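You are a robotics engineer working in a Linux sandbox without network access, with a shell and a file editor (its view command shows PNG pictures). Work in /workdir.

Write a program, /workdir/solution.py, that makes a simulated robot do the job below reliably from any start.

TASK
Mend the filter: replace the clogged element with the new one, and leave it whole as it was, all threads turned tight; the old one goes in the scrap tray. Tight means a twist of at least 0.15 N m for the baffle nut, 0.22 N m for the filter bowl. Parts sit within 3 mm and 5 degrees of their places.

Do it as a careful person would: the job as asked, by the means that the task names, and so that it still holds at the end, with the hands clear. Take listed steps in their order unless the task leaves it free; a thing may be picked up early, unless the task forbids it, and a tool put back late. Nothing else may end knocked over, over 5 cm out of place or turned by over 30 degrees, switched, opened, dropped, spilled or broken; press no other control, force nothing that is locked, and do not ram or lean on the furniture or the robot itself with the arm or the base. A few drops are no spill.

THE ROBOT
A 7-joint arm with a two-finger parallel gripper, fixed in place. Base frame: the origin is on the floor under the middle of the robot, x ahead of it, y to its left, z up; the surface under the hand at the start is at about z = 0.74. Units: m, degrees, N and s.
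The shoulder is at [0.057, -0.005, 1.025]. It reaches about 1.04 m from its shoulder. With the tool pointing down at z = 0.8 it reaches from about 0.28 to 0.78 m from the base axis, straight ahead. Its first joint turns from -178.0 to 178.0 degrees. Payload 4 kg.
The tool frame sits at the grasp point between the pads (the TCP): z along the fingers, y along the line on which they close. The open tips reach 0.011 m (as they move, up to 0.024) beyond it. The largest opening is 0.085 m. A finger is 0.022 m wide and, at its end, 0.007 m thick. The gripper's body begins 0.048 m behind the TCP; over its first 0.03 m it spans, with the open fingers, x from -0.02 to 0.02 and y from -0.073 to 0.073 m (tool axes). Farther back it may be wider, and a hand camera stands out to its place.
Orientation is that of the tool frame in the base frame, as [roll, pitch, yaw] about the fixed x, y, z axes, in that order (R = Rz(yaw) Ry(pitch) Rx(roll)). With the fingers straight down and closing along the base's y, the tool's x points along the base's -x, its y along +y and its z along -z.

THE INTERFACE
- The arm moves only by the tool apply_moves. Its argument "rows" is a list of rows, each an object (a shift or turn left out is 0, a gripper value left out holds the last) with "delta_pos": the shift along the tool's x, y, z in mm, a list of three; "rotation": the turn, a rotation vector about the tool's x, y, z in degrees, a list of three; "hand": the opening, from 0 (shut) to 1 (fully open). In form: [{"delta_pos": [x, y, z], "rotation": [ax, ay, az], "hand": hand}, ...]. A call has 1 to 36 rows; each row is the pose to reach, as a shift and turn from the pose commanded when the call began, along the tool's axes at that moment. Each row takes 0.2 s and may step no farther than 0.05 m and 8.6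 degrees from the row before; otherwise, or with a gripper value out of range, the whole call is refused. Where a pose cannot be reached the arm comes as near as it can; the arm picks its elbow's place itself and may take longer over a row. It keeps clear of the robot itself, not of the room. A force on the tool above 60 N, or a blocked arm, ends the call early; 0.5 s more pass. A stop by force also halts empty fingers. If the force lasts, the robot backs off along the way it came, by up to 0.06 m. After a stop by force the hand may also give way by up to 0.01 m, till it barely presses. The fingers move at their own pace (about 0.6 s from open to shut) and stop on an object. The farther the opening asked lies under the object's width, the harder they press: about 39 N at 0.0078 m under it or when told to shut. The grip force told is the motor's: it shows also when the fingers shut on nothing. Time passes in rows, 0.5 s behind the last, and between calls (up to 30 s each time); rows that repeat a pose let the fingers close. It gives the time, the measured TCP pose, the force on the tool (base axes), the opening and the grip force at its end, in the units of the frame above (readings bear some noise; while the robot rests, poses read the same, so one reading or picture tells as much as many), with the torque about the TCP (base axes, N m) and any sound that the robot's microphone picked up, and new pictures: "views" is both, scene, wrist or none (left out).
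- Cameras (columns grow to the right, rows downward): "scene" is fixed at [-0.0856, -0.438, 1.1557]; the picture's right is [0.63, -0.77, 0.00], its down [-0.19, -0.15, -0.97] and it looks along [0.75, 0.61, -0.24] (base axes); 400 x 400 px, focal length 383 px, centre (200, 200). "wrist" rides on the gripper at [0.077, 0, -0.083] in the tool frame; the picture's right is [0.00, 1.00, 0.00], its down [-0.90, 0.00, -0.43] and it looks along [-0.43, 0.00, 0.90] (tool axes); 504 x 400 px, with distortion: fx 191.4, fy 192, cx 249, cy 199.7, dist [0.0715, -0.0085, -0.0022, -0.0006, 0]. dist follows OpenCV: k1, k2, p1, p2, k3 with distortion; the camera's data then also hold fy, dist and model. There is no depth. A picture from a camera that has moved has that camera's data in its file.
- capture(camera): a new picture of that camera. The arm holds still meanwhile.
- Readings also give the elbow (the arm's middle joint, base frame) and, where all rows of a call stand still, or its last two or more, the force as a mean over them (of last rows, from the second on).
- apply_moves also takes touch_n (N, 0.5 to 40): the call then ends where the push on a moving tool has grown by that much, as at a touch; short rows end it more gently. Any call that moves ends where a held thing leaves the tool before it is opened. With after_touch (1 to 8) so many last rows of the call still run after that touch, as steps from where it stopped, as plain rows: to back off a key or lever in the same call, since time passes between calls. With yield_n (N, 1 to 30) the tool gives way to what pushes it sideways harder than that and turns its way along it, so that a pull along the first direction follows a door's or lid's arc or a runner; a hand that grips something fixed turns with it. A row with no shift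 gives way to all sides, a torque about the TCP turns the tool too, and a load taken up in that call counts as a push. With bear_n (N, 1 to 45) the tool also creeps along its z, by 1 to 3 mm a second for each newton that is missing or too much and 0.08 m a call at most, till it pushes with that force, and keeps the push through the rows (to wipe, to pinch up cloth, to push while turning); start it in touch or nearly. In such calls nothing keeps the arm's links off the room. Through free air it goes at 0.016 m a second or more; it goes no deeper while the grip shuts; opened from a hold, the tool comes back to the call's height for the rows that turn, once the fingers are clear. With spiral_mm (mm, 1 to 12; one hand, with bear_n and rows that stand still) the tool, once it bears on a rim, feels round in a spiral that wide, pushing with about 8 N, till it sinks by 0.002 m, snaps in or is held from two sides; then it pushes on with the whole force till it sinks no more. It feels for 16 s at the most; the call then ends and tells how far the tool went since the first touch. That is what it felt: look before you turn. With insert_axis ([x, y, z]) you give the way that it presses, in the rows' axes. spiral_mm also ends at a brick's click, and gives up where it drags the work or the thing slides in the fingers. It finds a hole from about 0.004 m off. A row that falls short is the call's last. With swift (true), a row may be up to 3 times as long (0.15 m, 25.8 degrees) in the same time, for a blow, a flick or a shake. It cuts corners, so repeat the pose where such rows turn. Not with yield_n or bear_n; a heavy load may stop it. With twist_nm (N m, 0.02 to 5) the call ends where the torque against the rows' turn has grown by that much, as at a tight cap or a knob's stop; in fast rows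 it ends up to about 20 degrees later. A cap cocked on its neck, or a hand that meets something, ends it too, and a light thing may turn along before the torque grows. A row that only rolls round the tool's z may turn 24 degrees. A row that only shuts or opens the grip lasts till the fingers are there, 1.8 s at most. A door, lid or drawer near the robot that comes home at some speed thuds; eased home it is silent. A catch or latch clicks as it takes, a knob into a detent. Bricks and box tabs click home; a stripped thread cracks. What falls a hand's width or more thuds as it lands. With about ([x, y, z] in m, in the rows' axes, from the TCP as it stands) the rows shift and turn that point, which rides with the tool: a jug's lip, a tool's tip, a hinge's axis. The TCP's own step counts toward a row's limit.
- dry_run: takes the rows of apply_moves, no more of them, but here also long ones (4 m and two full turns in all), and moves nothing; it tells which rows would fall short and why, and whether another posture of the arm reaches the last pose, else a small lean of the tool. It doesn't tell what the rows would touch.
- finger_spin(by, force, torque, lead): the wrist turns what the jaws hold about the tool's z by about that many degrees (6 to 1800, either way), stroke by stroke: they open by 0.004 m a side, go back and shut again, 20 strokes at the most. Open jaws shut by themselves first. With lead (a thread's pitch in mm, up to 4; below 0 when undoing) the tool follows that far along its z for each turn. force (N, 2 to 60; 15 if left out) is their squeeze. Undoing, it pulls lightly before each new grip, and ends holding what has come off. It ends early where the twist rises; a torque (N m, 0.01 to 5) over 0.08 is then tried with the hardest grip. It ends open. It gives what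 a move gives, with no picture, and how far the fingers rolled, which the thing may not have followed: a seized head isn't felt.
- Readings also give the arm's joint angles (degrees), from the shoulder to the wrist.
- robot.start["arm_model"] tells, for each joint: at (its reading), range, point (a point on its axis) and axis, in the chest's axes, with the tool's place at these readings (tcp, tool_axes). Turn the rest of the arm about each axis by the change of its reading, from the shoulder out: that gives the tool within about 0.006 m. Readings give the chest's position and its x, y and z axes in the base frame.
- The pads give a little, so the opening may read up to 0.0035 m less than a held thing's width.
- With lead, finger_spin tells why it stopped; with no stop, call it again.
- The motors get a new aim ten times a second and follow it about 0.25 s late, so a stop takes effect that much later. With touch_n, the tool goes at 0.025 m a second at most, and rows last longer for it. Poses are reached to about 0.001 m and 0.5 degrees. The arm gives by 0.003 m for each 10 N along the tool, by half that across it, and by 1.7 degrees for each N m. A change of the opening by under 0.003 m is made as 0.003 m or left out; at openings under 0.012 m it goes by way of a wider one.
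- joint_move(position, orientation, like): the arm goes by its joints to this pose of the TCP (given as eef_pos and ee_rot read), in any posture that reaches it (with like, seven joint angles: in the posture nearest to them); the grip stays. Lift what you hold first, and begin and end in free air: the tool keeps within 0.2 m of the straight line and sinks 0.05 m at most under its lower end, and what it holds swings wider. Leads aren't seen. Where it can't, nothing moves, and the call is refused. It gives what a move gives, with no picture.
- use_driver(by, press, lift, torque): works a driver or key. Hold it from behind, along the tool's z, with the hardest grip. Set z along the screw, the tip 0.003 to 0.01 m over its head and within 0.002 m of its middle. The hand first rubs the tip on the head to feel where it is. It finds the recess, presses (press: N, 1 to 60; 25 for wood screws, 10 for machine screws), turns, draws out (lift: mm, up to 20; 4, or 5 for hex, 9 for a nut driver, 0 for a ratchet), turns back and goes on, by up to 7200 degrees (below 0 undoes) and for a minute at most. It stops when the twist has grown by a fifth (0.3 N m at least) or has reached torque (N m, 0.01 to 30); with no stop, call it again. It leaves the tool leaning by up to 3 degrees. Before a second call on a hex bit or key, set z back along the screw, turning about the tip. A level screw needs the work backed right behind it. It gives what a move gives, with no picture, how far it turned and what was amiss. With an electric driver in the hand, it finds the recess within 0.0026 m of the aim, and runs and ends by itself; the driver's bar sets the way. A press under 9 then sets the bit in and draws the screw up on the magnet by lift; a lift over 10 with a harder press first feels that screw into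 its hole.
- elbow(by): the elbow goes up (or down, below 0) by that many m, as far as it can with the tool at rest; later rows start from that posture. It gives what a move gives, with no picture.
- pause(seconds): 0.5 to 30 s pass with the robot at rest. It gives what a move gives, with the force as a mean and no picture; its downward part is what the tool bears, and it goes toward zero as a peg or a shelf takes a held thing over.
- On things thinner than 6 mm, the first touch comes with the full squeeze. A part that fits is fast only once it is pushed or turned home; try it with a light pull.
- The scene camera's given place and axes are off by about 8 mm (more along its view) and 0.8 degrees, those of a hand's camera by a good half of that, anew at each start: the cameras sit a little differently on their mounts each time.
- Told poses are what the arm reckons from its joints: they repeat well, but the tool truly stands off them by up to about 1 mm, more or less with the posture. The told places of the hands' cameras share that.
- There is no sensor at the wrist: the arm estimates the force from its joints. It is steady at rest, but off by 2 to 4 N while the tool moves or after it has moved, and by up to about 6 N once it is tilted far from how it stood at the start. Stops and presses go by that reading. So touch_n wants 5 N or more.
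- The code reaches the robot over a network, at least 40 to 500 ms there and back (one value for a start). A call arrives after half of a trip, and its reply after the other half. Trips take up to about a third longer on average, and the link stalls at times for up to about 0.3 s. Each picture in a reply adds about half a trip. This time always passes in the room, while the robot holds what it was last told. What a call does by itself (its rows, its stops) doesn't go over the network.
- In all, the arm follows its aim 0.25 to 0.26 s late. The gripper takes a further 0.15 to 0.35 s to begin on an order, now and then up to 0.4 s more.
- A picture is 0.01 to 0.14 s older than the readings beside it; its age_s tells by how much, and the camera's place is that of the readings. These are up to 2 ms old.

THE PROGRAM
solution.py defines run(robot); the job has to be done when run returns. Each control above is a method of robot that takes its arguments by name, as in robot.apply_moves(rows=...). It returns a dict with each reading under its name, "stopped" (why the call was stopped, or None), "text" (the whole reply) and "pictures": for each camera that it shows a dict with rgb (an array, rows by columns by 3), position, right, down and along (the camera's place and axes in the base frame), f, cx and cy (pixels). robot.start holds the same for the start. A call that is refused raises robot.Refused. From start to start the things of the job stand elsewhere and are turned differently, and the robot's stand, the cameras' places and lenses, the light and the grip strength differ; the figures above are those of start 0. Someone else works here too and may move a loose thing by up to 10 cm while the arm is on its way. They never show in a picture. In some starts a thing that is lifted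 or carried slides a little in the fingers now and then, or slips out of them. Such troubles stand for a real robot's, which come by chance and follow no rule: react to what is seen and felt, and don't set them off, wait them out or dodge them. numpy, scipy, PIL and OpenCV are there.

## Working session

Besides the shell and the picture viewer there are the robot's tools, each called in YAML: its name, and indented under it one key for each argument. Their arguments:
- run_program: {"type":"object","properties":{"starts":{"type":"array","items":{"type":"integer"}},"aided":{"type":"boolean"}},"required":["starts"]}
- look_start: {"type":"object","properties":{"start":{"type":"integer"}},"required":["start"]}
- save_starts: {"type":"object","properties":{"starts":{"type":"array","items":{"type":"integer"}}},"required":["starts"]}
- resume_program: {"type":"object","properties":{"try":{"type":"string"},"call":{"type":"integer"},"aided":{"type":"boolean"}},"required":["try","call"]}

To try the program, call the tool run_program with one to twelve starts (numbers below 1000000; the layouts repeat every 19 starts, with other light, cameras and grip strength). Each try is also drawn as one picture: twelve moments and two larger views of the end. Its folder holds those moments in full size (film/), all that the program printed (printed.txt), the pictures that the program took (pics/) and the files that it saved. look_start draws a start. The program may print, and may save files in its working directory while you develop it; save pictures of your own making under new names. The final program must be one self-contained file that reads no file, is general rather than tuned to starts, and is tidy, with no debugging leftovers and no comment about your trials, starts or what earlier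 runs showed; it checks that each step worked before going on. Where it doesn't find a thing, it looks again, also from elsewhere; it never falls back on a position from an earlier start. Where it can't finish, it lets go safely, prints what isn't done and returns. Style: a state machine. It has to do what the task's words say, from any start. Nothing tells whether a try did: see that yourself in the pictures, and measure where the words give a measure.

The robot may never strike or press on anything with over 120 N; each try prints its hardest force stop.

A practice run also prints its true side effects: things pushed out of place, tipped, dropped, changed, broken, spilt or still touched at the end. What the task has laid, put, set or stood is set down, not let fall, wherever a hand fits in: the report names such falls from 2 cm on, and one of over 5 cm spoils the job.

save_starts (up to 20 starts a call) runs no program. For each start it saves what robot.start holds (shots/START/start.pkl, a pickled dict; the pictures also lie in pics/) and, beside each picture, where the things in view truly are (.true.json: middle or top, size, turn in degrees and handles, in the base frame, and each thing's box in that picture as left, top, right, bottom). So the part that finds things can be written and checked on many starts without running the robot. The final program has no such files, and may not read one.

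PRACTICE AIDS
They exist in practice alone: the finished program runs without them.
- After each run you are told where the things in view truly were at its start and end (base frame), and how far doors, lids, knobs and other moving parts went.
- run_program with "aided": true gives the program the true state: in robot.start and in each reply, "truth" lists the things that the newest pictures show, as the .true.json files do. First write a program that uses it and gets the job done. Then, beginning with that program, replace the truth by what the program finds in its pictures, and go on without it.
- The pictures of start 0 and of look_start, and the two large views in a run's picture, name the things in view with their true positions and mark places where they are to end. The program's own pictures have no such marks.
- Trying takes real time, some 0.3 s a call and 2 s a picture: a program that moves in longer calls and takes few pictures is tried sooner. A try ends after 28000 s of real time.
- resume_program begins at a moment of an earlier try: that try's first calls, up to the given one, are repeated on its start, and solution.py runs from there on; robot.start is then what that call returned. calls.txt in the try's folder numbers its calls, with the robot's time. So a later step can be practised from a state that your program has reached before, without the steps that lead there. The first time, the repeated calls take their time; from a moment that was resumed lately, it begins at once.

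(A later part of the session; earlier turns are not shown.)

View /workdir/dev/ends_scene.png

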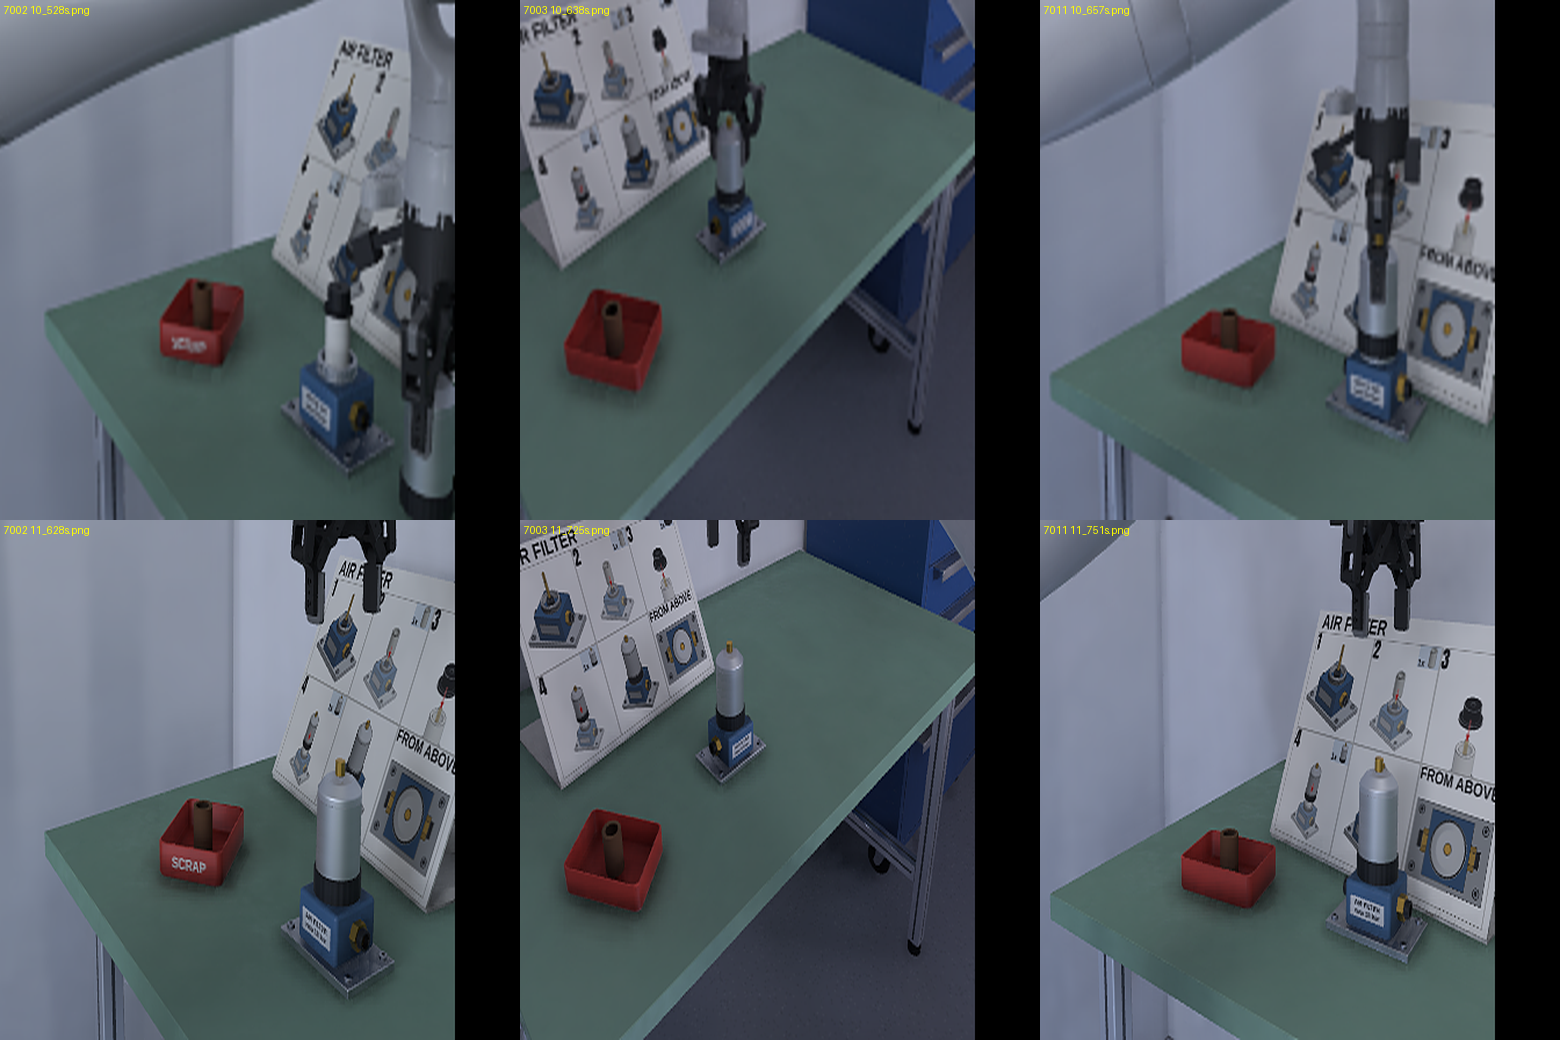

